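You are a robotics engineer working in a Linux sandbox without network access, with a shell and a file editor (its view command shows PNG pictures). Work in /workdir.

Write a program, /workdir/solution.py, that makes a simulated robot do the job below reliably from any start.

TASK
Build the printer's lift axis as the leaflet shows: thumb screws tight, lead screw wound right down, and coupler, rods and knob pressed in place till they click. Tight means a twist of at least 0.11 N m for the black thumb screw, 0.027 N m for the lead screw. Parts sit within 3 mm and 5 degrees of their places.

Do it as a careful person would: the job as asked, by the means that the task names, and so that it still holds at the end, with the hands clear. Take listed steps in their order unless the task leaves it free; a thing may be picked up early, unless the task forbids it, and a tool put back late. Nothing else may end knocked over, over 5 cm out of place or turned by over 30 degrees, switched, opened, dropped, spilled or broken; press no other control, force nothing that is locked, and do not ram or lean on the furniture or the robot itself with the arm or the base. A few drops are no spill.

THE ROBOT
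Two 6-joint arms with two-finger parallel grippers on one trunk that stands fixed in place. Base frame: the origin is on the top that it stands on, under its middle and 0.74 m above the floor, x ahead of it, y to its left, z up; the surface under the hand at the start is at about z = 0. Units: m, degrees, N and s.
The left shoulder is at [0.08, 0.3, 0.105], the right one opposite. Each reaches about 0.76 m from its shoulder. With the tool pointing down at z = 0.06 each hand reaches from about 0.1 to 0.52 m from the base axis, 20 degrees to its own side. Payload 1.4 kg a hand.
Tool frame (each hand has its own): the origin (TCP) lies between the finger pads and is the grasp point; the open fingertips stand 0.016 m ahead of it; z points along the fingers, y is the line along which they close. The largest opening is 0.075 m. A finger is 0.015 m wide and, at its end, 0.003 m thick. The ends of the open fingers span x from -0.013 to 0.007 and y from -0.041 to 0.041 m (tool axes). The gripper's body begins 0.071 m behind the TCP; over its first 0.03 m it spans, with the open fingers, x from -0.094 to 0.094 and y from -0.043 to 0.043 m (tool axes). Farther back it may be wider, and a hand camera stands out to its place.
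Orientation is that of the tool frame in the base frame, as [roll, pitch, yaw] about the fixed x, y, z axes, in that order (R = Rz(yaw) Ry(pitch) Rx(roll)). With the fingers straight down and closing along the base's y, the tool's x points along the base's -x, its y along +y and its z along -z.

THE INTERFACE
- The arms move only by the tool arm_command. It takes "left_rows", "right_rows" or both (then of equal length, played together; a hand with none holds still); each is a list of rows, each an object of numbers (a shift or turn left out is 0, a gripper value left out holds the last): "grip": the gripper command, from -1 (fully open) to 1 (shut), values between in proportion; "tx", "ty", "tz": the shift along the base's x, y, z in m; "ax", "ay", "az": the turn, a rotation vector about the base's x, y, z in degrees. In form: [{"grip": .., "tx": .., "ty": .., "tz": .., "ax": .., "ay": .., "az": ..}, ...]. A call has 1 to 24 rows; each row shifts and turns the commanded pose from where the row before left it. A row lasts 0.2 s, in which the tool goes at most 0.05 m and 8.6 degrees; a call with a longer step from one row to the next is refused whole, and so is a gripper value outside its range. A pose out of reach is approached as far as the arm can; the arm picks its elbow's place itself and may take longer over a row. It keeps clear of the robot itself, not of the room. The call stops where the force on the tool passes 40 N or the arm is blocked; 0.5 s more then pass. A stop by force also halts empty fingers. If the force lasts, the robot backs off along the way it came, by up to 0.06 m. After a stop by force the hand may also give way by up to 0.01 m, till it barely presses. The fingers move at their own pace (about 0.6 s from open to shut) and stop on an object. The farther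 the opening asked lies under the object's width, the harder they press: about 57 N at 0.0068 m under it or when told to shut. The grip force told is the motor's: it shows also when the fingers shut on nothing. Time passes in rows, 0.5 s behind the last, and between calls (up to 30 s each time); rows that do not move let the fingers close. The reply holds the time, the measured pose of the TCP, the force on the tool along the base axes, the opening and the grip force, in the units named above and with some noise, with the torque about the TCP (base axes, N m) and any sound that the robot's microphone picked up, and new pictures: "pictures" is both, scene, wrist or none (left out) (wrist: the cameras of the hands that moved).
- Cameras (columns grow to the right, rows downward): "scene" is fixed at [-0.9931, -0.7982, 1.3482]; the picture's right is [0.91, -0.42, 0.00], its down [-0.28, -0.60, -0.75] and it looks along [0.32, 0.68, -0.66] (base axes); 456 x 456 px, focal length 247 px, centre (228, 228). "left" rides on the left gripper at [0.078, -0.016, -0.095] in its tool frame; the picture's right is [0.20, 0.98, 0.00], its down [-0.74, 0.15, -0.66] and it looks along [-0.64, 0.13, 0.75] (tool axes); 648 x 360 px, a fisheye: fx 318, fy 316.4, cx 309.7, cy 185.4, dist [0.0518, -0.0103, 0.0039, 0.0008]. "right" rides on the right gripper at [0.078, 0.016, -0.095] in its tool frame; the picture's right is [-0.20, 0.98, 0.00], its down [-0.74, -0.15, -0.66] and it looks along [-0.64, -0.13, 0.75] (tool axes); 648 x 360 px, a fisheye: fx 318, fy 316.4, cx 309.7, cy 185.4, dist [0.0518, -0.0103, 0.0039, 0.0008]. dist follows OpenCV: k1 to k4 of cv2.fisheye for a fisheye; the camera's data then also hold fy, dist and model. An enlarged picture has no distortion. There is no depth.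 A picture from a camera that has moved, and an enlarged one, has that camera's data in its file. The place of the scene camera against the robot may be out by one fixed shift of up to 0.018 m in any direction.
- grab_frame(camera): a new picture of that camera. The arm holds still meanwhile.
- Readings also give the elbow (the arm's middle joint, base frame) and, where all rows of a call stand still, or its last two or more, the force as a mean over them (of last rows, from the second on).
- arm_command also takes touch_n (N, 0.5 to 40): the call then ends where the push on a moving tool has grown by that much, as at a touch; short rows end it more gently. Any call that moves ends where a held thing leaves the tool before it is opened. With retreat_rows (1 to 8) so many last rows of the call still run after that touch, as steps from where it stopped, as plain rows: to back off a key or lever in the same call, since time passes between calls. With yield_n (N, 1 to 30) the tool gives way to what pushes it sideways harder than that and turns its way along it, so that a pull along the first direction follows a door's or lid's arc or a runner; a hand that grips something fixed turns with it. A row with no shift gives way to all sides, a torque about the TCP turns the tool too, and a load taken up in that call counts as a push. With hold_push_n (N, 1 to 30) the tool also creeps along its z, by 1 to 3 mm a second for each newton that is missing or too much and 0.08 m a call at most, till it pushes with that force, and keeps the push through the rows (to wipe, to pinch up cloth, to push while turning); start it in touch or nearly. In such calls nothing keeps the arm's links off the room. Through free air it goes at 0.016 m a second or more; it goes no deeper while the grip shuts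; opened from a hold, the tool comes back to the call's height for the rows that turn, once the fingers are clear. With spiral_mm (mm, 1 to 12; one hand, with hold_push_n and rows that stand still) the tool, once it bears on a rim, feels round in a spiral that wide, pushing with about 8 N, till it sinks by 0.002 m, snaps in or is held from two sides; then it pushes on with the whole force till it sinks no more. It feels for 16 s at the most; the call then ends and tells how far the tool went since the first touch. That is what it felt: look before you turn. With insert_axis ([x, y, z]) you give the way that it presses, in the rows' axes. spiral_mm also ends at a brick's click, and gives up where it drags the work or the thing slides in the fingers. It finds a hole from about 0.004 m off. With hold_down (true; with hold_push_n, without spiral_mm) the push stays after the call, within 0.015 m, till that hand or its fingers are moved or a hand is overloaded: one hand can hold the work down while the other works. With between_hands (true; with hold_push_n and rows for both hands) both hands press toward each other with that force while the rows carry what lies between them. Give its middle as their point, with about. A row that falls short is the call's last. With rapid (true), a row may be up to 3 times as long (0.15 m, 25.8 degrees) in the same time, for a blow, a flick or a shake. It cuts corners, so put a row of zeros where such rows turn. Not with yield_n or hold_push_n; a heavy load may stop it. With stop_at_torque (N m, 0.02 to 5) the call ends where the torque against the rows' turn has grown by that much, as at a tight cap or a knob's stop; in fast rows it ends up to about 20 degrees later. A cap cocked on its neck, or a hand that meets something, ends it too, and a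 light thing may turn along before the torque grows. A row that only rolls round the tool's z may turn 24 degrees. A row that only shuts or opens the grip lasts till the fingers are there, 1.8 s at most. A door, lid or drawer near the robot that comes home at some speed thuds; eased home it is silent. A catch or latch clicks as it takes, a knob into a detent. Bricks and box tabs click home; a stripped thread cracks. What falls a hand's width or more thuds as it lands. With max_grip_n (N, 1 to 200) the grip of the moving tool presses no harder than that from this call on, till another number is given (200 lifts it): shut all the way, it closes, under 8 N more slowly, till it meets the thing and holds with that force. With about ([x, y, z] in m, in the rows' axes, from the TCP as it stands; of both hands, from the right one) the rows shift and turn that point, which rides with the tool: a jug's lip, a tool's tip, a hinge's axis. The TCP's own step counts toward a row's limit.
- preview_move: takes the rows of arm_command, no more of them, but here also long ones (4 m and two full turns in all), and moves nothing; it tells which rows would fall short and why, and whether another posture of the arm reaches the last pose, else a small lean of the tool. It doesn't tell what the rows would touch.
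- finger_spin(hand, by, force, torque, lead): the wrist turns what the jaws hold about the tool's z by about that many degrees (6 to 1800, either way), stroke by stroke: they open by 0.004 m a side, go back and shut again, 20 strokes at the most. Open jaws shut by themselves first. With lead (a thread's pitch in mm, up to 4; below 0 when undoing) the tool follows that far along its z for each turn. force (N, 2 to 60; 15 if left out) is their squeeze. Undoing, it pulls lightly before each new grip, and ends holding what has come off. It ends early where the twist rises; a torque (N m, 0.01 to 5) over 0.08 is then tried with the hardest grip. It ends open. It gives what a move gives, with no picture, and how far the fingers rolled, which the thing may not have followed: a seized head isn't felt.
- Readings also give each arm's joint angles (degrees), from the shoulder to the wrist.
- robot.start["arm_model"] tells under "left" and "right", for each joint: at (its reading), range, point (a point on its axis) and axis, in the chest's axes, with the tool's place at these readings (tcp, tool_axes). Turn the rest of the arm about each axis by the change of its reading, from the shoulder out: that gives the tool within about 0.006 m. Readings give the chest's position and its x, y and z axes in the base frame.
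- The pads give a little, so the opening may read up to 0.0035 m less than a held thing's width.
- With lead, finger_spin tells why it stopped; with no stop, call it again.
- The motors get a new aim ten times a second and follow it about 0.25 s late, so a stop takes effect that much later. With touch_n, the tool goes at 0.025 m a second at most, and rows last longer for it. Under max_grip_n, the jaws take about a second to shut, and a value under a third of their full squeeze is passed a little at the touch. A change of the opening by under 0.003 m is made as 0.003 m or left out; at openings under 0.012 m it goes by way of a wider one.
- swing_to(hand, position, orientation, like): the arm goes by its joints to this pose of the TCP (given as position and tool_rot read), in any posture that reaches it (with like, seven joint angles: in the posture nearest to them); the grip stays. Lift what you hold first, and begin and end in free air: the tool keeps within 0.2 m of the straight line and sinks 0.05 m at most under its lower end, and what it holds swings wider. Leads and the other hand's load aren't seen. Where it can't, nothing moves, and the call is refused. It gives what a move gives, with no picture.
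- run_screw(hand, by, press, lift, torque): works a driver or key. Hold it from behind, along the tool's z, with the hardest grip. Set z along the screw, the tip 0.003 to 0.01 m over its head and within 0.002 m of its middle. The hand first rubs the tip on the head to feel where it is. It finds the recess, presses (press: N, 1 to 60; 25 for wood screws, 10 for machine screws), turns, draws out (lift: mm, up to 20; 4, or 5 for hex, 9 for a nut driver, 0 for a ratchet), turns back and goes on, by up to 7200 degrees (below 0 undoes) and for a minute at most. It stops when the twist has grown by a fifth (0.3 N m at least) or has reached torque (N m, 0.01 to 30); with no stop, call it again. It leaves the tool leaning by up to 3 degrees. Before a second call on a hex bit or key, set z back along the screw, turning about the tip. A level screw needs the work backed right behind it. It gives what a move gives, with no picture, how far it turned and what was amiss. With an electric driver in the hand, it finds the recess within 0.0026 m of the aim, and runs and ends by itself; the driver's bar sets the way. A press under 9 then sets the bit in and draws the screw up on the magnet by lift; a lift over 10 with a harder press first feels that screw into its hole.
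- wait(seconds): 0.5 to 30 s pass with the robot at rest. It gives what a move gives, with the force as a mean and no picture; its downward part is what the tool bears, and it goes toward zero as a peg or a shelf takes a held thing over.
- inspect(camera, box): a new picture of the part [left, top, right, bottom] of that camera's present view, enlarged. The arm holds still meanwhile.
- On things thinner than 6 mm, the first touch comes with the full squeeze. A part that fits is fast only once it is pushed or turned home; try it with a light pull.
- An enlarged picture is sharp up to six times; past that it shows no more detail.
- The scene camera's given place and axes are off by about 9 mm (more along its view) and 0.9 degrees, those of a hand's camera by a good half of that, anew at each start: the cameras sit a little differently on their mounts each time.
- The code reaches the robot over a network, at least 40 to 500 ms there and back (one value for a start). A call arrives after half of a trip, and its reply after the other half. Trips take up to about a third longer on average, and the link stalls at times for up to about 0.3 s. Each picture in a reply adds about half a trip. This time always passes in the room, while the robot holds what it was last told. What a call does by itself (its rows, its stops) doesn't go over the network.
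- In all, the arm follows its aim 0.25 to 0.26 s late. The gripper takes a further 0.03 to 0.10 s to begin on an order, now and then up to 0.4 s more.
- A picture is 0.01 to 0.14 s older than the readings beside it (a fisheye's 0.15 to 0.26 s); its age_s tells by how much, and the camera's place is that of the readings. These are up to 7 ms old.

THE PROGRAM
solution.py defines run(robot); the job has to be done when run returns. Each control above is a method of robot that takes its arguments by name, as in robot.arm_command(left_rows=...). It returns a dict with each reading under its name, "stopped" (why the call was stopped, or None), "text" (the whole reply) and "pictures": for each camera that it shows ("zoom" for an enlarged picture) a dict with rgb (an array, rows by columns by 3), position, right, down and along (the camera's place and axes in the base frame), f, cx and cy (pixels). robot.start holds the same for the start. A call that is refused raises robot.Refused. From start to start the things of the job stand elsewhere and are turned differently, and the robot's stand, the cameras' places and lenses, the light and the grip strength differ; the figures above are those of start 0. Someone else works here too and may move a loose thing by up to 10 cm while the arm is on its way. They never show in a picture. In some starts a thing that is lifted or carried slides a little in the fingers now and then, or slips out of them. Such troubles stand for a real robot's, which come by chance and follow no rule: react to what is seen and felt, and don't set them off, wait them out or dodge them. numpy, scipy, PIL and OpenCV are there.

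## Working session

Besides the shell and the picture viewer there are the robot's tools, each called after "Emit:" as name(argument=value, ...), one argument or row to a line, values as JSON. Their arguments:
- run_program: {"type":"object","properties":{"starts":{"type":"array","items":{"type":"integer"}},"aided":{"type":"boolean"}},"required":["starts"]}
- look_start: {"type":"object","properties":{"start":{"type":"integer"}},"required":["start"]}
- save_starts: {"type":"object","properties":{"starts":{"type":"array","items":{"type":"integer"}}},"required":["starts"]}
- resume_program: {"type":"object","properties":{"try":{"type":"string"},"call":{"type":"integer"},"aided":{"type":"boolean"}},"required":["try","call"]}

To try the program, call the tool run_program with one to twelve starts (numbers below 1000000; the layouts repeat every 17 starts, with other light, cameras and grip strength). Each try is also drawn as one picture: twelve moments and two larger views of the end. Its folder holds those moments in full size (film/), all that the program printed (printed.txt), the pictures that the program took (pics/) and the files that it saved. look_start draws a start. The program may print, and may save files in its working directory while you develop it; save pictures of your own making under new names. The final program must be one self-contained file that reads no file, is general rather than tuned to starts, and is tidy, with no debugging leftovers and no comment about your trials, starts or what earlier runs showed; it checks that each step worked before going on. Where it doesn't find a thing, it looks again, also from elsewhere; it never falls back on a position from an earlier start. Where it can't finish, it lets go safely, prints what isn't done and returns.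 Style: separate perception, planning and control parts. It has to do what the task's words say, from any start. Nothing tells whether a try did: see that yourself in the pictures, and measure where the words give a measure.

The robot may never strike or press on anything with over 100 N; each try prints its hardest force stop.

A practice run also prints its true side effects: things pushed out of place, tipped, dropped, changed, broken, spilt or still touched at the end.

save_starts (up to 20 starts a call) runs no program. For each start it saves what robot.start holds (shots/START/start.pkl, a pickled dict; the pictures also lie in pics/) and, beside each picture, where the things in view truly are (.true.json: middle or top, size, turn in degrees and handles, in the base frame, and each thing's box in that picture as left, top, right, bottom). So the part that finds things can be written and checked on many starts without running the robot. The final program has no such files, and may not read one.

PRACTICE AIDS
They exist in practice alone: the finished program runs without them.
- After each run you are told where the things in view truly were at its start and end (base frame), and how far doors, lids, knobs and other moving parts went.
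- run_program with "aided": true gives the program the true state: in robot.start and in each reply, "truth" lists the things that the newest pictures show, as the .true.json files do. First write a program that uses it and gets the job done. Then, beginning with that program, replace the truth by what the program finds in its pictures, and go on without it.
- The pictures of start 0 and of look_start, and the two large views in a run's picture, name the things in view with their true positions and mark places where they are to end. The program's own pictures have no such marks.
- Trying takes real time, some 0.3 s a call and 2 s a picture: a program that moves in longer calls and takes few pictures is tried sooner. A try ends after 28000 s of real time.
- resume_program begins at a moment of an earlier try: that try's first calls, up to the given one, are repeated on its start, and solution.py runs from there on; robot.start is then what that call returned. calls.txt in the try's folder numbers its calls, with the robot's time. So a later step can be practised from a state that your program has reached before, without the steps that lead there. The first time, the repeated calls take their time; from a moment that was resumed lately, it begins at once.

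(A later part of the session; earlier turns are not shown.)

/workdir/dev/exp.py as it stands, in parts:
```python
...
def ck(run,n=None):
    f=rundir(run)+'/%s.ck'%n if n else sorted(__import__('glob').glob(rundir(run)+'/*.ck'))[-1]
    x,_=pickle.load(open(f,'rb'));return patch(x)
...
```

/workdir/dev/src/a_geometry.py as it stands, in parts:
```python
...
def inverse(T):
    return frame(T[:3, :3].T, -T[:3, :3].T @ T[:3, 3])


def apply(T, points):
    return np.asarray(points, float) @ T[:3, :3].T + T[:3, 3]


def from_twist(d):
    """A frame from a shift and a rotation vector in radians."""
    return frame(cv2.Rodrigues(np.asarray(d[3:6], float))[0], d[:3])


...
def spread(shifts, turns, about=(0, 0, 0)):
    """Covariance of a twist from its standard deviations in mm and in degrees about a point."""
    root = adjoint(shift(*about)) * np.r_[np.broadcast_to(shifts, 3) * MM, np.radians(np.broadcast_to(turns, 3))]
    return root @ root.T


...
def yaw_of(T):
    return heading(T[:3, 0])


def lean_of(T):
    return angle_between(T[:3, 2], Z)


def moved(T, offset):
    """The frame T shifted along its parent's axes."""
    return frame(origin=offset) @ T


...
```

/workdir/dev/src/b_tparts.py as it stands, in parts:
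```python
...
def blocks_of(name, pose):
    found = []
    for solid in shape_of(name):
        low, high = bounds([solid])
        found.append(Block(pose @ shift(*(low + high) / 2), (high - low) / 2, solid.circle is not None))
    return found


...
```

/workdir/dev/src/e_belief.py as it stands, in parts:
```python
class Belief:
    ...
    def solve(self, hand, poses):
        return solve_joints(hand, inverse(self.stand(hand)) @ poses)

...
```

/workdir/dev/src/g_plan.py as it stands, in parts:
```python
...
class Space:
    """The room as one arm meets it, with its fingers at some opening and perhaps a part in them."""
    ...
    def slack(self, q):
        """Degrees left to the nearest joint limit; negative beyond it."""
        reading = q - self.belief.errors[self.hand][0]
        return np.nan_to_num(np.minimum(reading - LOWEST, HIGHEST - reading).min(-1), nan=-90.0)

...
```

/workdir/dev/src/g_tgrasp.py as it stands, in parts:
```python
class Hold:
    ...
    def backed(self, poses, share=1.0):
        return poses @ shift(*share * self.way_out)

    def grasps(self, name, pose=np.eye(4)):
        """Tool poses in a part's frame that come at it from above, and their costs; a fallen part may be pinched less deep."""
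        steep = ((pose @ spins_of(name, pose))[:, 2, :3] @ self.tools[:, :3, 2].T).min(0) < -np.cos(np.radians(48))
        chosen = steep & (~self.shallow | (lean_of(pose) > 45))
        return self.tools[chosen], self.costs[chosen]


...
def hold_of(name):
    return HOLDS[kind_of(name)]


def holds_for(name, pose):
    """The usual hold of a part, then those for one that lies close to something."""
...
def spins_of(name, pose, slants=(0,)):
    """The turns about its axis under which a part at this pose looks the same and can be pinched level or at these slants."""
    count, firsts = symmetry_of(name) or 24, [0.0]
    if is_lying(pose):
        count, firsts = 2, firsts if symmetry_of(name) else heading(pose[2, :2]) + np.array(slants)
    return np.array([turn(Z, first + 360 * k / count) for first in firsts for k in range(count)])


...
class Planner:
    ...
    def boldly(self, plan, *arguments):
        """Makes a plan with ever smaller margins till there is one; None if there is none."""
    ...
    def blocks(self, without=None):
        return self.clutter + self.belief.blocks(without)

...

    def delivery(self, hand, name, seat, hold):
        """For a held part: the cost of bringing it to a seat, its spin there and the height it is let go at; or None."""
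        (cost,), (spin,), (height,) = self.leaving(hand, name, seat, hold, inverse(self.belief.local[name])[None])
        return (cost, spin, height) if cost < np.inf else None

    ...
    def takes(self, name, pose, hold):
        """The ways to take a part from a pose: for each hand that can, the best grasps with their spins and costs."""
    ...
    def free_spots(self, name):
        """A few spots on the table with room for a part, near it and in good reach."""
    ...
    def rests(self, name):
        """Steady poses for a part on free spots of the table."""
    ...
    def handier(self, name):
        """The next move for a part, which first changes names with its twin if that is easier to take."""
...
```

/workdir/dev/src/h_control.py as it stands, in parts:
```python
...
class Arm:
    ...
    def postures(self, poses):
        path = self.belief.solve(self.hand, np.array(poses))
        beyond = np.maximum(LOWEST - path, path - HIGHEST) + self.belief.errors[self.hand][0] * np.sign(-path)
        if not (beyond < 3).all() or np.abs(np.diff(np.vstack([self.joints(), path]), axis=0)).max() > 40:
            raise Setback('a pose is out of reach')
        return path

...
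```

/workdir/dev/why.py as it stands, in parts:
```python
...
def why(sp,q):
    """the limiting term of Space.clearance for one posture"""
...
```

View /tmp/a.png

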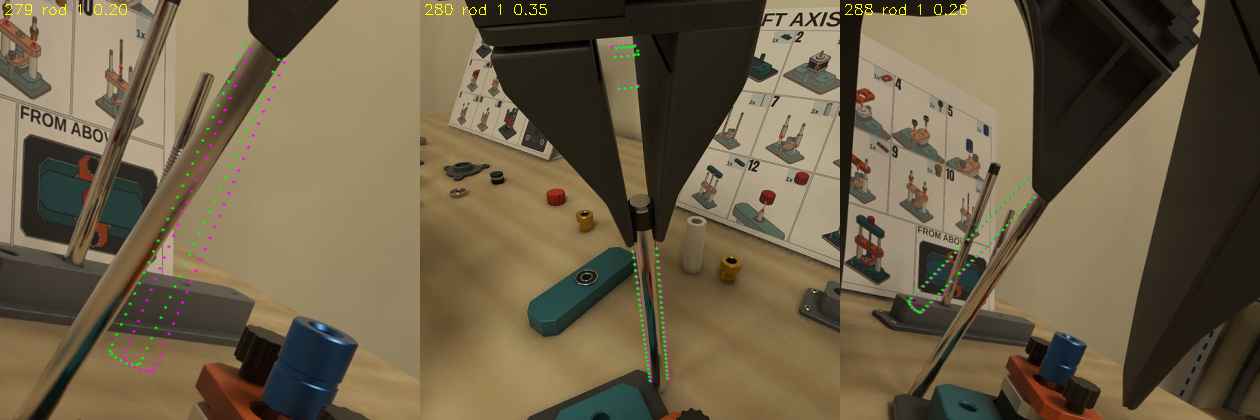

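```bash
cd /workdir/runs/047_start15; ls; sed -n '716,730p' calls.txt | cut -c1-200; cat ../../dev/src/f_eyes.py
```

```text
0000.ck
0120.ck
0159.ck
0193.ck
0271.ck
0369.ck
0481.ck
0602.ck
0642.ck
0707.ck
calls.txt
film
film.png
fits
log.pkl
log.txt
pics
printed.txt
solution.py
716 1336.8 s arm_command
717 1337.8 s arm_command
718 1338.9 s arm_command
719 1340.7 s arm_command
720 1342.0 s arm_command
721 1345.9 s arm_command
722 1348.9 s arm_command
723 1349.2 s inspect
724 1349.6 s inspect
725 1350.1 s inspect
726 1350.5 s inspect
727 1351.0 s inspect
728 1351.3 s inspect
729 1355.2 s arm_command
730 1356.2 s swing_to


def picture_pose(picture):
    axes = np.array([picture['right'], picture['down'], picture['along']], float).T
    return frame(Rotation.from_matrix(axes).as_matrix(), picture['position'])


def table_tint(rgb):
    """The tones of the table's wood under a camera's colour cast."""
    tones = tones_of(cv2.blur(rgb, (5, 5)))[::4, ::4].reshape(-1, 3)
    wood = (tones[:, 0] > 0.05) & (tones[:, 0] < 0.45) & (tones[:, 1] < -0.25) & (tones[:, 1] > -0.8) & (tones[:, 2] > 3.8)
    return np.median(tones[wood, :2], 0) if wood.sum() > 50 else np.array([0.22, -0.45])


# A finger's silhouette as its camera sees it: ends (x, y from the pad, z) in mm, side, samples.
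FINGER_EDGES = [((4.9, 3.12, 15.1), (4.9, 7.54, -9.3), 1, 18), ((4.9, 7.54, -9.3), (4.9, 23.6, -47.7), 1, 26),
                ((4.9, 23.6, -47.7), (4.9, 23.4, -56.0), 1, 4), ((3.9, 0, 16.6), (-7.1, 0, 16.6), -1, 8),
                ((-7.1, 0, 16.6), (-36.4, 1.7, -14.4), -1, 22), ((-36.4, 1.7, -14.4), (-57.5, 3.0, -39.4), -1, 12)]


def finger_outline(opening, T):
    points, tangents, inside_first = [], [], []
    for side in (1, -1):
        for *ends, outward, count in FINGER_EDGES:
            a, b = ((np.array(end) * MM + [0, opening / 2, 0]) * [1, side, 1] for end in ends)
            p, t = along_line(a, b, norm(b - a) / count)
            across = np.cross(apply(T, p), t @ T[:3, :3].T) @ T[:3, :3]
            points.append(p)
            tangents.append(t)
            inside_first.append(across[:, 1] * side * outward > 0)
    first = np.concatenate(inside_first)
    return Outline(np.vstack(points), np.vstack(tangents), np.where(first, 'dark', ''),
                   np.where(first, '', 'dark'), np.zeros(len(first)), np.ones(len(first)))


class Shot:
    """A wide picture with the readings of both arms at that time."""

    def __init__(self, hand, view, belief, link):
        self.hand, self.view = hand, view
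        self.readings = {side: (belief.reading[side].copy(), belief.play[side].copy(), link.opening(side)) for side in HANDS}


def ring_strengths(view, face, radii):
    """How plain an edge runs round the middle of a flat face, at each of these radii."""
    around, across = np.radians(np.arange(0, 360, 6)), np.arange(-0.6, 0.61, 0.15) * MM
    radius = np.add.outer(radii, across).reshape(-1, 1)
    points = np.stack(np.broadcast_arrays(radius * np.cos(around), radius * np.sin(around), 0.0), -1)
    light = np.log(view.sample(view.project(apply(face, points))) + 12).reshape(len(radii), len(across), -1, 3)
    return np.percentile(np.linalg.norm(light[:, 4:] - light[:, :-4], axis=-1).max(1), 40, axis=1)


def ripple_strengths(view, pose, heights, bodies):
    """How plain the ripple of the lead screw's thread is at these heights along it; NaN where it is hidden."""
    around = np.radians(heading(inverse(pose)[:3, 3]) + np.arange(-50, 51, 10))[:, None]
    points = apply(pose, np.stack(np.broadcast_arrays(3.8 * MM * np.cos(around), 3.8 * MM * np.sin(around), heights), -1))
    pixels, window = view.project(points), (int(round(RIPPLE / (heights[1] - heights[0]))), 1)
    wave = np.log(view.sample(pixels).mean(-1) + 10) * np.exp(2j * np.pi * heights / RIPPLE)
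    strength = np.hypot(*(cv2.blur(cv2.blur(part, window), window) for part in (wave.real.copy(), wave.imag.copy())))
    seen = trace(bodies, unit(points.reshape(-1, 3)))[0].reshape(wave.shape) > np.linalg.norm(points, axis=-1) - 0.002
    seen = cv2.erode((seen & view.holds(pixels)).astype(np.uint8), np.ones((3, 2 * window[0])))
    return np.where(seen.sum(0) > 2, (strength * seen).sum(0) / np.maximum(seen.sum(0), 1), np.nan)


LEAST_SAMPLES = 18


class Eyes:
    """Takes pictures with the hands' cameras and measures things in them."""

    def __init__(self, link, belief):
        self.link, self.belief = link, belief
        self.tint, self.lens = {}, {}
        for hand in HANDS:
            picture = link.robot.start['pictures'][hand]
            self.tint[hand] = table_tint(picture['rgb'])
            self.lens[hand] = View(picture, self.tint[hand])
            mount = inverse(link.read_pose(hand)) @ picture_pose(picture)
            belief.put(camera_of(hand), hand, mount, spread(4, 0.45))
            belief.constrain('base', hand, link.read_pose(hand), np.linalg.inv(spread(9, 90)))

    def wide(self, hand):
        return View(self.link.picture(hand), self.tint[hand])

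    def shot(self, hand):
        return Shot(hand, self.wide(hand), self.belief, self.link)

    def close(self, hand, points):
        """An enlarged picture that holds these points of the camera's frame, or None."""
        lens = self.lens[hand]
        pixels = lens.project(points)
        low, high = pixels.min(0) - 4, pixels.max(0) + 4
        grow = np.maximum(0, np.maximum(54, 0.7 * (high - low).max()) - (high - low)) / 2
        low, high = np.maximum(low - grow, 0), np.minimum(high + grow, [lens.width, lens.height])
        if (high - low).min() < 20 or (points[:, 2] < 0.02).all():
            return None
        return View(self.link.picture(hand, [int(v) for v in (*low, *high)]), self.tint[hand])

    def surroundings(self, hand, name):
        """The other parts near a part, and the fingers, in a camera's frame."""
        to_camera = inverse(self.belief.pose(camera_of(hand)))
        centre = apply(to_camera @ self.belief.pose(name), middle_of(name))
        reach = norm(np.subtract(*bounds(shape_of(name)))) / 2
        others = []
        for other in self.belief.parts():
            if other != name:
                T = to_camera @ self.belief.pose(other)
                at = apply(T, middle_of(other))
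                apart = norm(at - unit(centre) * np.clip(at @ unit(centre), 0, norm(centre) + 0.1))
                if apart < reach + norm(np.subtract(*bounds(shape_of(other)))) / 2:
                    others.append((shape_of(other), T))
        return others, [(finger_bodies(self.link.opening(h)), to_camera @ self.belief.pose(h)) for h in HANDS]

    def outliner(self, hand, name):
        solids, around = shape_of(name), self.surroundings(hand, name)
        spacing = np.clip(norm(np.subtract(*bounds(solids))) / 45, 0.001, 0.0035)
        return lambda T: visible_outline(solids, T, spacing, *around)

    def fit(self, hand, name, view, outline_at, least_support):
        guess, J, prior = self.belief.relative(camera_of(hand), name)
        prior = 1.004 * prior + spread(0.08, 0.06)
        fit = self.fitted(hand, name, view, outline_at, guess, prior)
        twist = to_twist(inverse(guess) @ fit.pose)
        surprise = float(np.sqrt(twist @ np.linalg.solve(prior, twist)))
        if kind_of(name) == 'screw' and self.belief.parent[name] == 'base':
            least_support = max(least_support, 0.66)
        good = fit.support >= least_support and surprise < 7 if fit.samples >= LEAST_SAMPLES else None
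        TRACE('fit', hand=hand, name=name, view=view, outline_at=outline_at, guess=guess, prior=prior, fit=fit, surprise=surprise, good=good)
        if good:
            cap = np.linalg.solve(np.eye(6) + fit.information @ (0.004 * prior), fit.information)
            self.belief.absorb(J, prior, twist, cap)
        return good

    def framed(self, hand, name, points=None):
        """An enlarged picture of the place where a part, or these points of it, should be."""
        T, _, covariance = self.belief.relative(camera_of(hand), name)
        margin = min(0.04, 0.004 + 2 * np.sqrt(np.trace(covariance[:3, :3]) / 2))
        points = corners_of(shape_of(name)) if points is None else points
        return self.close(hand, (apply(T, points)[:, None] + margin * np.vstack([np.eye(3), -np.eye(3)])).reshape(-1, 3))

    def measure(self, hand, name, view=None, least_support=0.45):
        """Looks at a part where it should be; tells whether it is there, or None if that place is hidden."""
        outline_at, T = self.outliner(hand, name), self.belief.relative(camera_of(hand), name)[0]
        outline = outline_at(T)
        in_view = edge_motion(view or self.lens[hand], outline, T)[3]
        if in_view.sum() < LEAST_SAMPLES:
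            return None
        view = view or self.framed(hand, name, outline.points[in_view])
        return view and self.fit(hand, name, view, outline_at, least_support)

    def track(self, hands, name, doubts):
        """Measures a part that may have moved by one of these growing amounts."""
        self.belief.loosen(name, doubts[0])
        results = [self.measure(hand, name) for hand in hands]
        if True in results or False not in results:
            return True in results or None
        return any(self.hunt(hands, name, doubt) for doubt in doubts[1:])

    def guesses(self, hands, name, doubt):
        """Pictures of all the room that a doubt leaves a part, and changes of its pose that suit one of them, best first."""
        before = self.belief.snapshot()
        self.belief.loosen(name, doubt)
        views = [(hand, self.framed(hand, name), self.outliner(hand, name)) for hand in hands]
        views = [view for view in views if view[1]]
        self.belief.go_back(before)
        sizes, axes = np.linalg.eigh(doubt)
        draws = np.random.default_rng(0).standard_normal((30, 6)) * np.linspace(0, 1.3, 30)[:, None] ** 0.5
        trials = []
        for draw, (hand, view, outline_at) in zip(draws, itertools.cycle(views)):
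            pose = self.belief.relative(camera_of(hand), name)[0]
            fit = self.trial(hand, name, view, outline_at, from_twist(axes @ (np.sqrt(np.abs(sizes)) * draw)), doubt / 4)
            trials.append((fit.merit(), inverse(pose) @ fit.pose, hand))
        return views, sorted(trials, key=lambda trial: -trial[0])

    def remeasure(self, name, change, doubt, views, first, least_support):
        """Changes a part's pose in the belief and measures it from there in each view, that of one hand first."""
        self.belief.reframe(name, change)
        self.belief.loosen(name, doubt)
        return [self.measure(hand, name, view, least_support) for hand, view, _ in sorted(views, key=lambda view: view[0] != first)]

    def hunt(self, hands, name, doubt):
        """Fits a part from many poses within a doubt, in all the cameras, and keeps the best."""
        views, trials = self.guesses(hands, name, doubt)
        for merit, change, first in trials[:3]:
            TRACE('hunt', name=name, merit=merit, change=(to_twist(change) * [1e3, 1e3, 1e3, 57.3, 57.3, 57.3]).round(1))
            before = self.belief.snapshot()
            results = self.remeasure(name, change, doubt / 4, views, first, 0.5)
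            if merit > 0.5 and True in results and (False not in results or merit > 0.65):
                return True
            self.belief.go_back(before)
        return False

    def track_held(self, hands, name, doubts, wary):
        """Measures a part that may have slid in the fingers by a little or by much; tells whether its pose is sure."""
        self.belief.loosen(name, doubts[0])
        before, held = self.belief.snapshot(), self.belief.local[name]
        results = [self.measure(hand, name, least_support=0.38 if is_long(name) and self.belief.parent[name] == hand else 0.55)
                   for hand in hands]
        change = inverse(held) @ self.belief.local[name]
        if False not in results and not wary and norm(change[:3, 3]) < 0.003 and lean_of(change) < 2:
            return True
        outcomes = [self.belief.snapshot()]
        self.belief.go_back(before)
        views, trials = self.guesses(hands, name, doubts[1])
        for hand, _, _ in views:
            for _, change, _ in [trial for trial in trials if trial[2] == hand][:3]:
                before = self.belief.snapshot()
                self.remeasure(name, change, doubts[1] / 9, views, hand, 0.3)
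                outcomes.append(self.belief.snapshot())
                self.belief.go_back(before)
        merits = []
        for outcome in outcomes:
            self.belief.go_back(outcome)
            merits.append(self.agreement(name, views) - 0.04 * bool(merits))
        TRACE('held', name=name, merits=np.round(merits, 2), changes=[(to_twist(inverse(held) @ o['local'][name]) * [1e3, 1e3, 1e3, 57.3, 57.3, 57.3]).round().astype(int).tolist() for o in outcomes])
        self.belief.go_back(outcomes[int(np.argmax(merits))])
        return max(merits) > 0.4

    def agreement(self, name, views):
        """How well a part's believed pose suits all these views together."""
        fits = [self.trial(hand, name, view, outline_at, np.eye(4), spread(0.1, 0.1), 0.0) for hand, view, outline_at in views]
        return sum(fit.support * fit.samples for fit in fits) / (15 + sum(fit.samples for fit in fits))

    def trial(self, hand, name, view, outline_at, change, doubt, unsure=1.0):
        """Fits a part as if it stood changed from where the belief has it, and leaves the belief as it is."""
        pose, _, covariance = self.belief.relative(camera_of(hand), name)
        return self.fitted(hand, name, view, outline_at, pose @ change, unsure * carried(inverse(change), covariance) + doubt)

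    def fitted(self, hand, name, view, outline_at, guess, prior):
        """A fit of a part's edges; that of a loose screw, which is easily mistaken, counts less if it reaches into another part."""
        fit = fit_edges(view, outline_at, guess, prior, roughness_of(name))
        if kind_of(name) == 'screw' and self.belief.parent[name] == 'base':
            balls = part_balls(name)
            centres = apply(self.belief.pose(camera_of(hand)) @ fit.pose, balls[:, :3])
            if any((block.distance(centres) - balls[:, 3]).min() < -0.0035 for block in self.belief.blocks(name)):
                fit.support *= 0.6
        return fit

    def identify(self, hand, name, rests, least_support):
        """Finds in which of some ways a part rests, where the belief holds only the spot under its heart."""
        spot, reach = self.belief.relative(camera_of(hand), name)[0], reach_of(name) + 0.008
        tallest = max(apply(rest, corners_of(shape_of(name)))[:, 2].max() for rest in rests)
        view = self.close(hand, apply(spot, np.array(list(itertools.product((-1, 1), (-1, 1), (0, 1)))) * [reach, reach, tallest]))
        if view is None:
            return False
        outline_at = self.outliner(hand, name)
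        trials = self.resting_trials(hand, name, view, outline_at, rests, [(0, 0)])
        if 0.2 < trials[0][0] < 0.85 and reach < 0.04:
            trials += self.resting_trials(hand, name, view, outline_at, rests, np.array([(9, 0), (-9, 0), (0, 9), (0, -9)]) * MM)
            trials.sort(key=lambda trial: -trial[0])
        if 0.2 < trials[0][0] < 0.65 and len(rests) > 1:
            trials += self.leaning_trials(hand, name, view, outline_at, [change for _, change, _ in trials[:5]])
        TRACE('identify', name=name, merits=sorted([(round(t[0], 2), round(lean_of(t[1])), round(yaw_of(t[1]))) for t in trials])[::-1][:4])
        merit, change, doubt = max(trials, key=lambda trial: trial[0])
        self.belief.reframe(name, change)
        self.belief.loosen(name, doubt)
        return merit > least_support - 0.15 and self.measure(hand, name, view, least_support)

    def resting_trials(self, hand, name, view, outline_at, rests, offsets):
        """Fits of a part in these ways of resting, begun so far from its spot: merit, pose and doubt, best first."""
        spot, trials = self.belief.relative(camera_of(hand), name)[0], []
        for rest, offset in itertools.product(rests, offsets):
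            yaws = yaws_of(name, rest, 30)
            doubt = carried(inverse(rest), spread(0.1, [0.1, 0.1, 13 if len(yaws) > 1 else 0.1]))
            doubt += spread(0.1, [0.1, 2 * is_lying(rest) + 0.1, 0.1], heart_of(name))
            for yaw in yaws:
                fit = self.trial(hand, name, view, outline_at, on_table(*offset, yaw) @ rest, doubt)
                found = inverse(spot) @ fit.pose
                place = apply(found, heart_of(name))[:2] * any(offset)
                turned = yaw_of(found @ inverse(rest)) if len(yaws) > 1 else 0.0
                trials.append((fit.merit() - 0.06 * (lean_of(rest) > 150), on_table(*place, turned) @ rest, doubt / 3))
        return sorted(trials, key=lambda trial: -trial[0])

    def leaning_trials(self, hand, name, view, outline_at, changes):
        """Fits of a part that may be propped up on something, near these ways of resting."""
        spot, heart, trials = self.belief.relative(camera_of(hand), name)[0], shift(*heart_of(name)), []
        for change, tip in itertools.product(changes, ((X, 14), (X, -14), (Y, 14), (Y, -14))):
            guess = shift(z=0.004) @ change @ heart @ frame(change[:3, :3].T @ turn(*tip)[:3, :3] @ change[:3, :3]) @ inverse(heart)
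            fit = self.trial(hand, name, view, outline_at, guess, spread(3, 8, heart_of(name)))
            if fit.merit() > 0.62:
                trials.append((fit.merit() - 0.12, inverse(spot) @ fit.pose, spread(2, 3, heart_of(name))))
        return trials

    def orient_stand(self, hand, view, holes):
        """Turns the stand in the belief so that its wide holes lie at the end where the rods are."""
        stand, fingers = self.belief.relative(camera_of(hand), 'stand')[0], self.surroundings(hand, 'stand')[1]
        outline_at = lambda T: visible_outline(shape_of('rod'), T, 0.003, [(shape_of('stand'), stand)], fingers)
        ways = [np.eye(4), turn(Z, 180)]
        fits = [[fit_edges(view, outline_at, stand @ way @ hole, LOOSE_IN_HOLE) for hole in holes] for way in ways]
        TRACE('orient', merits=[[(round(fit.support, 2), fit.samples) for fit in these] for these in fits])
        self.belief.reframe('stand', ways[int(np.argmax([sum((fit.support - 0.35) * fit.samples for fit in these) for these in fits]))])

    def read_bore(self, hand, name):
        """Looks into an end of the coupler: whether its wide bore is at the upper end of its frame; None if unclear."""
        pose, length = self.belief.relative(camera_of(hand), name)[0], top_of(name)[2]
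        eye = inverse(pose)[:3, 3]
        face = pose @ shift(z=length * (eye[2] > 0))
        view = abs(unit(inverse(face)[:3, 3])[2]) > 0.3 and self.framed(hand, name)
        if not view:
            return None
        narrow, wide = ring_strengths(view, face, np.array([3.5, 5.0]) * MM)
        TRACE('bore', narrow=narrow, wide=wide, angle=angle_between(inverse(face)[:3, 3], Z))
        if max(narrow, wide) < 0.17 or 0.45 < wide / narrow < 0.8:
            return None
        return bool((wide > 0.6 * narrow) == (eye[2] > 0))

    def read_thread(self, hand, name, heights):
        """The strength of the thread's ripple at heights along the lead screw, or None."""
        view, (others, fingers) = self.framed(hand, name, np.outer(heights[::50], Z)), self.surroundings(hand, name)
        return view and ripple_strengths(view, self.belief.relative(camera_of(hand), name)[0], heights, others + fingers)

    def thread_rise(self, hand, name):
        """How much higher the lead screw's thread ends than the belief has it; None if that can't be seen."""
        rises = np.arange(-0.016, 0.04, 0.0001)
        strength = self.read_thread(hand, name, THREAD_END + rises)
        if strength is None or np.isfinite(strength).sum() < 200:
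            return None
        level = 0.4 * np.nanpercentile(strength, 88)
        end = int(np.cumsum(np.nan_to_num(np.clip(strength / level - 1, -1, 1))).argmax())
        below, above = strength[max(0, end - 60):end - 10], strength[end + 15:end + 65]
        TRACE('thread', rise=rises[end] * 1e3, level=level, below=below.mean(), above=above.mean())
        return rises[end] if len(below) == len(above) == 50 and below.mean() > 3 * above.mean() else None

    def thread_is_low(self, hand, name):
        """Whether the lead screw's thread lies at the lower end of its frame; None if unclear."""
        strength = self.read_thread(hand, name, np.arange(0, top_of(name)[2], 0.0001))
        low, high = (np.nan, np.nan) if strength is None else (strength[50:350].mean(), strength[-350:-50].mean())
        return bool(low > high) if max(low, high) > 2.5 * min(low, high) else None

    def teal_patches(self, hand, view):
        """Rays to the teal patches of a wide picture that are as large as the foot, largest first."""
        teal = likeness('teal', view.tones(cv2.blur(view.smooth, (3, 3)))) > 0.5
        _, _, stats, centres = cv2.connectedComponentsWithStats(teal.astype(np.uint8))
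        camera, rays = self.belief.pose(camera_of(hand)), view.rays(centres[1:])
        falling = -rays @ camera[2, :3]
        distances = (camera[2, 3] - 0.02) / np.maximum(falling, 1e-3)
        areas = stats[1:, 4] * (distances / view.focal[0]) ** 2 * (falling > 0.5)
        return [rays[i] * distances[i] for i in np.argsort(-areas)[:2] if 0.003 < areas[i] < 0.02]

    def spot_foot(self, hand, view):
        """Finds the foot in a wide picture while the arm's errors are not yet known."""
        camera = camera_of(hand)
        for patch in self.teal_patches(hand, view):
            before, new = self.belief.snapshot(), 'foot' not in self.belief.local
            if new:
                self.belief.put('foot', 'base', shift(*apply(self.belief.pose(camera), patch)[:2]), spread([80, 80, 0.1], 0.05))
            T = self.belief.relative(camera, 'foot')[0]
            sight, miss = unit(patch @ T[:3, :3]), unit(patch) * norm(apply(T, 0.02 * Z)) - apply(T, 0.02 * Z)
            if norm(miss) < 0.09:
                across = np.zeros((6, 6))
                across[:3, :3] = (np.eye(3) - np.outer(sight, sight)) / 0.005 ** 2
                self.belief.constrain(camera, 'foot', moved(T, miss), across)
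                if self.identify(hand, 'foot', [np.eye(4)], 0.62) if new else self.measure(hand, 'foot', least_support=0.62):
                    return True
            self.belief.go_back(before)
        return False

    def measure_fingers(self, hand):
        opening = self.link.opening(hand)
        T = inverse(self.belief.local[camera_of(hand)])
        view = self.close(hand, apply(T, finger_outline(opening, T).points * [1, 1.15, 1] + [0, 0, 0.006]))
        return self.fit(hand, hand, view, lambda T: finger_outline(opening, T), 0.5)
```

```bash
cd /workdir/dev; cat why.py | head -40; cat > t1.py <<'EOF'
from exp import *
import time
for run,c,name,ch in (('047_start12','0715','rod 2',[4.5,0,0,0,-2.6,0]),('047_start15','0707','rod 1',[17,-2,9,-1,-10,-2]),('047_start15','0707','rod 1',[17,0,-47,0,-10,0])):
    x=ck(run,c);p=x.planner;b=x.belief
    m=p.handier(name);h=m.hand;print(run,m.cost,h,180-lean_of(m.grasp))
    b.put(name,h,inverse(m.grasp)@from_twist(np.array(ch)/[1e3,1e3,1e3,57.3,57.3,57.3]),spread(1,1))
    g=inverse(b.local[name]);print('grasp lean',180-lean_of(g),apply(g,PINCH))
    seat=SEATS[name];hold=m.hold
    print('delivery',p.boldly(p.delivery,h,name,seat,hold) is not None)
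    pose=b.pose('foot')@seat.pose;spins=spins_of(name,pose)
    sp=Space(b,h,p.blocks(name),0.018)
    for label,P in (('seat',pose@spins@g),('hover',moved(pose@spins@g,0.036*Z)),('back',hold.backed(pose@spins@g))):
        q=b.solve(h,P);s=sp.slack(q);gap=sp.postures(P,-9)[1]
        print(label,'slack',s.round().astype(int).tolist());print('   gap',(gap*1e3).round().astype(int).tolist())
    t=time.time();print('refuge',p.boldly(p.refuge,h,name,hold),time.time()-t, len(p.rests(name)),p.free_spots(name).tolist(),'stand' in b.local)
EOF
python3 t1.py
```

```text
from exp import *
def why(sp,q):
    """the limiting term of Space.clearance for one posture"""
    centres,radii=arm_balls(sp.belief.links(sp.hand,q[None]),sp.on_tool);c=centres[0];count=len(sp.on_tool);nf=len(sp.fingers)
    nm=lambda i:'finger%d'%i if i<nf else 'hand%d'%(i-nf) if i<count else 'arm%d'%(i-count)
    moving=np.r_[:count,count+BELOW_ELBOW:len(radii)];o=[((c[moving,2]-radii[moving]).min(),'table')]
    for k,B in enumerate(sp.blocks):
        d=B.distance(c[moving])-radii[moving];o.append((d.min(),'%s-%s'%(nm(moving[d.argmin()]),'clutter' if isinstance(B,Clutter) else 'trunk%d'%TRUNK.index(B) if B in TRUNK else 'B%s'%(B.pose[:3,3]*1e3).round().astype(int).tolist())))
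    o.append((wrist_reach(q)-0.055,'wrist'));co=np.r_[:nf:5,nf:count];own=count+np.arange(BELOW_ELBOW)
    a=cdist(c[co],c[own])-radii[co,None]-radii[own];i,j=np.unravel_index(a.argmin(),a.shape);o.append((a.min(),'self %s-%s'%(nm(co[i]),nm(own[j]))))
    return [(round(g*1e3,1),n) for g,n in sorted(o)[:2]]
047_start12 1.044130057681841 right 9.999999999999972
grasp lean 7.400191505514556 [0.0004 0.     0.1081]
delivery True
seat slack [11, 9, 8, 5, -11, -27, -42, -58, -50, -34, -18, -3, 7, 8, 10, 12, 13, 14, 15, 15, 15, 15, 14, 13]
   gap [11, 4, 9, 24, -1000, -1000, -1000, -1000, -1000, -1000, -1000, 30, 20, 19, 28, 30, 30, 30, 30, 30, 30, 24, 9, 4]
hover slack [3, 1, -1, -3, -11, -27, -42, -58, -50, -34, -18, -3, -2, 0, 2, 3, 5, 6, 7, 7, 7, 6, 5, 4]
   gap [30, 30, 30, 30, -1000, -1000, -1000, -1000, -1000, -1000, -1000, 30, 30, 30, 30, 30, 30, 30, 30, 30, 30, 30, 30, 30]
back slack [8, 7, 5, 4, -7, -23, -40, -58, -49, -31, -14, 2, 4, 6, 7, 8, 9, 10, 10, 10, 10, 10, 9, 9]
   gap [8, -3, 9, 26, 30, -1000, -1000, -1000, -1000, -1000, -1000, 30, 30, 30, 30, 30, 30, 30, 30, 30, 30, 26, 9, -3]
refuge <lib.Seat object at 0x7f2efd0a2490> 0.15419745445251465 16 [[0.175, 0.10500000000000054], [0.37, -0.44999999999999996]] True
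047_start15 1.8365010636364252 right 19.99999999999997
grasp lean 10.086125754960989 [ 0.0004 -0.      0.1005]
delivery False
seat slack [17, 16, 14, 12, 9, 7, 4, 2, -6, -21, -37, -52, -57, -41, -26, -10, 5, 7, 10, 12, 14, 16, 17, 17]
   gap [30, 30, 30, 29, 28, 28, 28, 28, 28, -1000, -1000, -1000, -1000, -1000, -1000, -1000, 28, 28, 28, 28, 28, 29, 30, 30]
hover slack [8, 7, 6, 4, 1, -1, -4, -7, -9, -21, -37, -52, -57, -41, -26, -10, -4, -1, 2, 4, 6, 8, 9, 9]
   gap [30, 30, 30, 30, 30, 30, 30, 30, 30, -1000, -1000, -1000, -1000, -1000, -1000, -1000, 30, 30, 30, 30, 30, 30, 30, 30]
back slack [12, 11, 10, 8, 6, 4, 2, -1, -3, -18, -34, -51, -56, -39, -22, -5, 2, 5, 7, 9, 11, 12, 12, 12]
   gap [30, 30, 30, 30, 30, 30, 30, 30, 30, -1000, -1000, -1000, -1000, -1000, -1000, 30, 30, 30, 30, 30, 30, 30, 30, 30]
refuge None 0.9473295211791992 32 [[0.23500000000000001, 0.21000000000000063], [0.25, 0.21000000000000063], [0.265, 0.22500000000000064], [0.29500000000000004, -0.20999999999999974]] True
047_start15 1.8365010636364252 right 19.99999999999997
grasp lean 10.00073655967148 [0.0102 0.     0.1556]
delivery False
seat slack [4, 3, 2, 0, -2, -4, -7, -9, -11, -19, -35, -51, -57, -42, -26, -11, -9, -7, -4, -2, 0, 2, 3, 4]
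   gap [30, 30, 30, 30, 30, 30, 30, -1000, -1000, -1000, -1000, -1000, -1000, -1000, -1000, -1000, -1000, 30, 30, 30, 30, 30, 30, 30]
hover slack [-5, -6, -7, -9, -11, -13, -16, -18, -20, -22, -35, -51, -57, -42, -26, -20, -18, -16, -13, -11, -9, -7, -6, -5]
   gap [30, 30, 30, 30, -1000, -1000, -1000, -1000, -1000, -1000, -1000, -1000, -1000, -1000, -1000, -1000, -1000, -1000, -1000, -1000, 30, 30, 30, 30]
back slack [-2, -2, -3, -4, -5, -7, -9, -12, -14, -16, -32, -50, -57, -39, -22, -14, -12, -9, -7, -5, -4, -3, -2, -2]
   gap [30, 30, 30, 30, 30, 30, -1000, -1000, -1000, -1000, -1000, -1000, -1000, -1000, -1000, -1000, -1000, -1000, 30, 30, 30, 30, 30, 30]
refuge None 0.8430488109588623 32 [[0.23500000000000001, 0.21000000000000063], [0.25, 0.21000000000000063], [0.265, 0.22500000000000064], [0.29500000000000004, -0.20999999999999974]] True
```

```bash
cd /workdir/dev; W=200 ./lg 047_start8 'STEP fit the carriage' | head -14; cat > t1.py <<'EOF'
from exp import *
from why import why
x=ck('047_start8','0865');p=x.planner;b=x.belief
name='carriage';pose=b.pose(name);print(pose[:3,3],yaw_of(pose),lean_of(pose))
for p.margins in MARGINS:
  for hold in holds_for(name,pose):
    t=p.takes(name,pose,hold);print(p.margins,[(h,len(g),c.min()) for h,_,g,s,c in t])
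hold=hold_of(name);grasps,costs=hold.grasps(name,pose);spins=spins_of(name,pose)
for h in HANDS:
    sp=Space(b,h,p.blocks(name)+blocks_of(name,pose),hold.width+0.006)
    P=(pose@spins@grasps[:,None]).reshape(-1,4,4);q,g=sp.postures(P,0)
    q2,g2=sp.postures(hold.backed(P),0)
    o=np.argsort(-np.minimum(g,g2))[:4]
    for i in o: print(h,(g[i]*1e3).round(1),(g2[i]*1e3).round(1),q[i].round(),round(180-lean_of(P[i])),apply(grasps[i//len(spins)],PINCH),why(sp,q[i]),why(sp,q2[i]))
EOF
python3 t1.py
```

```text
[865 1420] STEP fit the carriage cpu 120 rss 496 foot [0.287, -0.011] -165 | sleeve 1 [-81, -21, 0]/0 | sleeve 2 [1, 1, 0]/0
[865 1420] MISHAP Missing the carriage is not where it was ['fit', 'fetch']
[870 1430] MISHAP Missing the carriage is not where it was ['fit', 'fetch']
[874 1435] MISHAP Missing the carriage is not where it was ['fit', 'fetch']
[878 1441] MISHAP Missing the carriage is not where it was ['fit', 'fetch']
[882 1446] MISHAP Missing the carriage is not where it was ['fit', 'fetch']
[886 1452] MISHAP Missing the carriage is not where it was ['fit', 'fetch']
[891 1461] MISHAP Missing the carriage is not where it was ['fit', 'fetch']
[898 1473] MISHAP Missing the carriage is not where it was ['fit', 'fetch']
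[902 1480] MISHAP Missing the carriage is not where it was ['fit', 'fetch']
[906 1485] MISHAP Missing the carriage is not where it was ['fit', 'fetch']
[910 1491] MISHAP Missing the carriage is not where it was ['fit', 'fetch']
[914 1496] MISHAP Missing the carriage is not where it was ['fit', 'fetch']
[918 1502] MISHAP Missing the carriage is not where it was ['fit', 'fetch']
[ 0.1383 -0.0732  0.0001] -167.90893398503107 0.058633408769309364
(0.0008, 1.5) []
(0.0008, 1.5) []
(-0.001, 0.0) []
(-0.001, 0.0) []
(-0.002, -1.5) []
(-0.002, -1.5) []
left -8.5 -0.5 [-71.  27.  95.  57.  -9. -83.] 10 [0.04   0.     0.0092] [(np.float64(-8.5), 'finger50-clutter'), (np.float64(-8.4), 'finger64-B[248, -22, 88]')] [(np.float64(-0.5), 'finger64-B[248, -22, 88]'), (np.float64(3.7), 'finger18-clutter')]
left -8.5 -0.5 [-71.  27.  95.  57.  -9. -83.] 10 [0.04 0.   0.01] [(np.float64(-8.5), 'finger50-clutter'), (np.float64(-8.4), 'finger64-B[248, -22, 88]')] [(np.float64(-0.5), 'finger64-B[248, -22, 88]'), (np.float64(3.9), 'finger18-clutter')]
left -9.6 1.3 [-74.  27.  95.  59.  11.  94.] 10 [-0.04  0.    0.01] [(np.float64(-9.6), 'finger49-clutter'), (np.float64(-0.1), 'hand29-B[248, -22, 88]')] [(np.float64(1.3), 'hand29-B[248, -22, 88]'), (np.float64(3.3), 'hand29-B[248, -22, 172]')]
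left -10.0 1.3 [-74.  27.  95.  59.  11.  94.] 10 [-0.04    0.      0.0092] [(np.float64(-10.0), 'finger49-clutter'), (np.float64(-0.1), 'hand29-B[248, -22, 88]')] [(np.float64(1.3), 'hand29-B[248, -22, 88]'), (np.float64(3.7), 'hand29-B[248, -22, 172]')]
right -4.0 -3.3 [119.   7. 140.  45.  35. -69.] 38 [0.04   0.     0.0092] [(np.float64(-4.0), 'finger25-clutter'), (np.float64(-3.1), 'finger52-trunk1')] [(np.float64(9.2), 'finger5-clutter'), (np.float64(10.9), 'hand21-trunk0')]
right -4.0 -3.3 [119.   6. 140.  45.  35. -69.] 38 [0.04 0.   0.01] [(np.float64(-4.0), 'finger25-clutter'), (np.float64(-3.1), 'finger52-trunk1')] [(np.float64(9.4), 'finger5-clutter'), (np.float64(10.9), 'hand21-trunk0')]
right -7.3 -4.1 [116.   2. 141.  45.  30. -74.] 32 [0.04   0.     0.0092] [(np.float64(-7.3), 'arm13-trunk0'), (np.float64(-4.6), 'finger35-clutter')] [(np.float64(6.7), 'finger5-clutter'), (np.float64(10.8), 'hand21-trunk0')]
right -7.3 -4.1 [115.   2. 141.  45.  30. -74.] 32 [0.04 0.   0.01] [(np.float64(-7.3), 'arm13-trunk0'), (np.float64(-4.6), 'finger35-clutter')] [(np.float64(7.1), 'finger5-clutter'), (np.float64(10.8), 'hand21-trunk0')]
```

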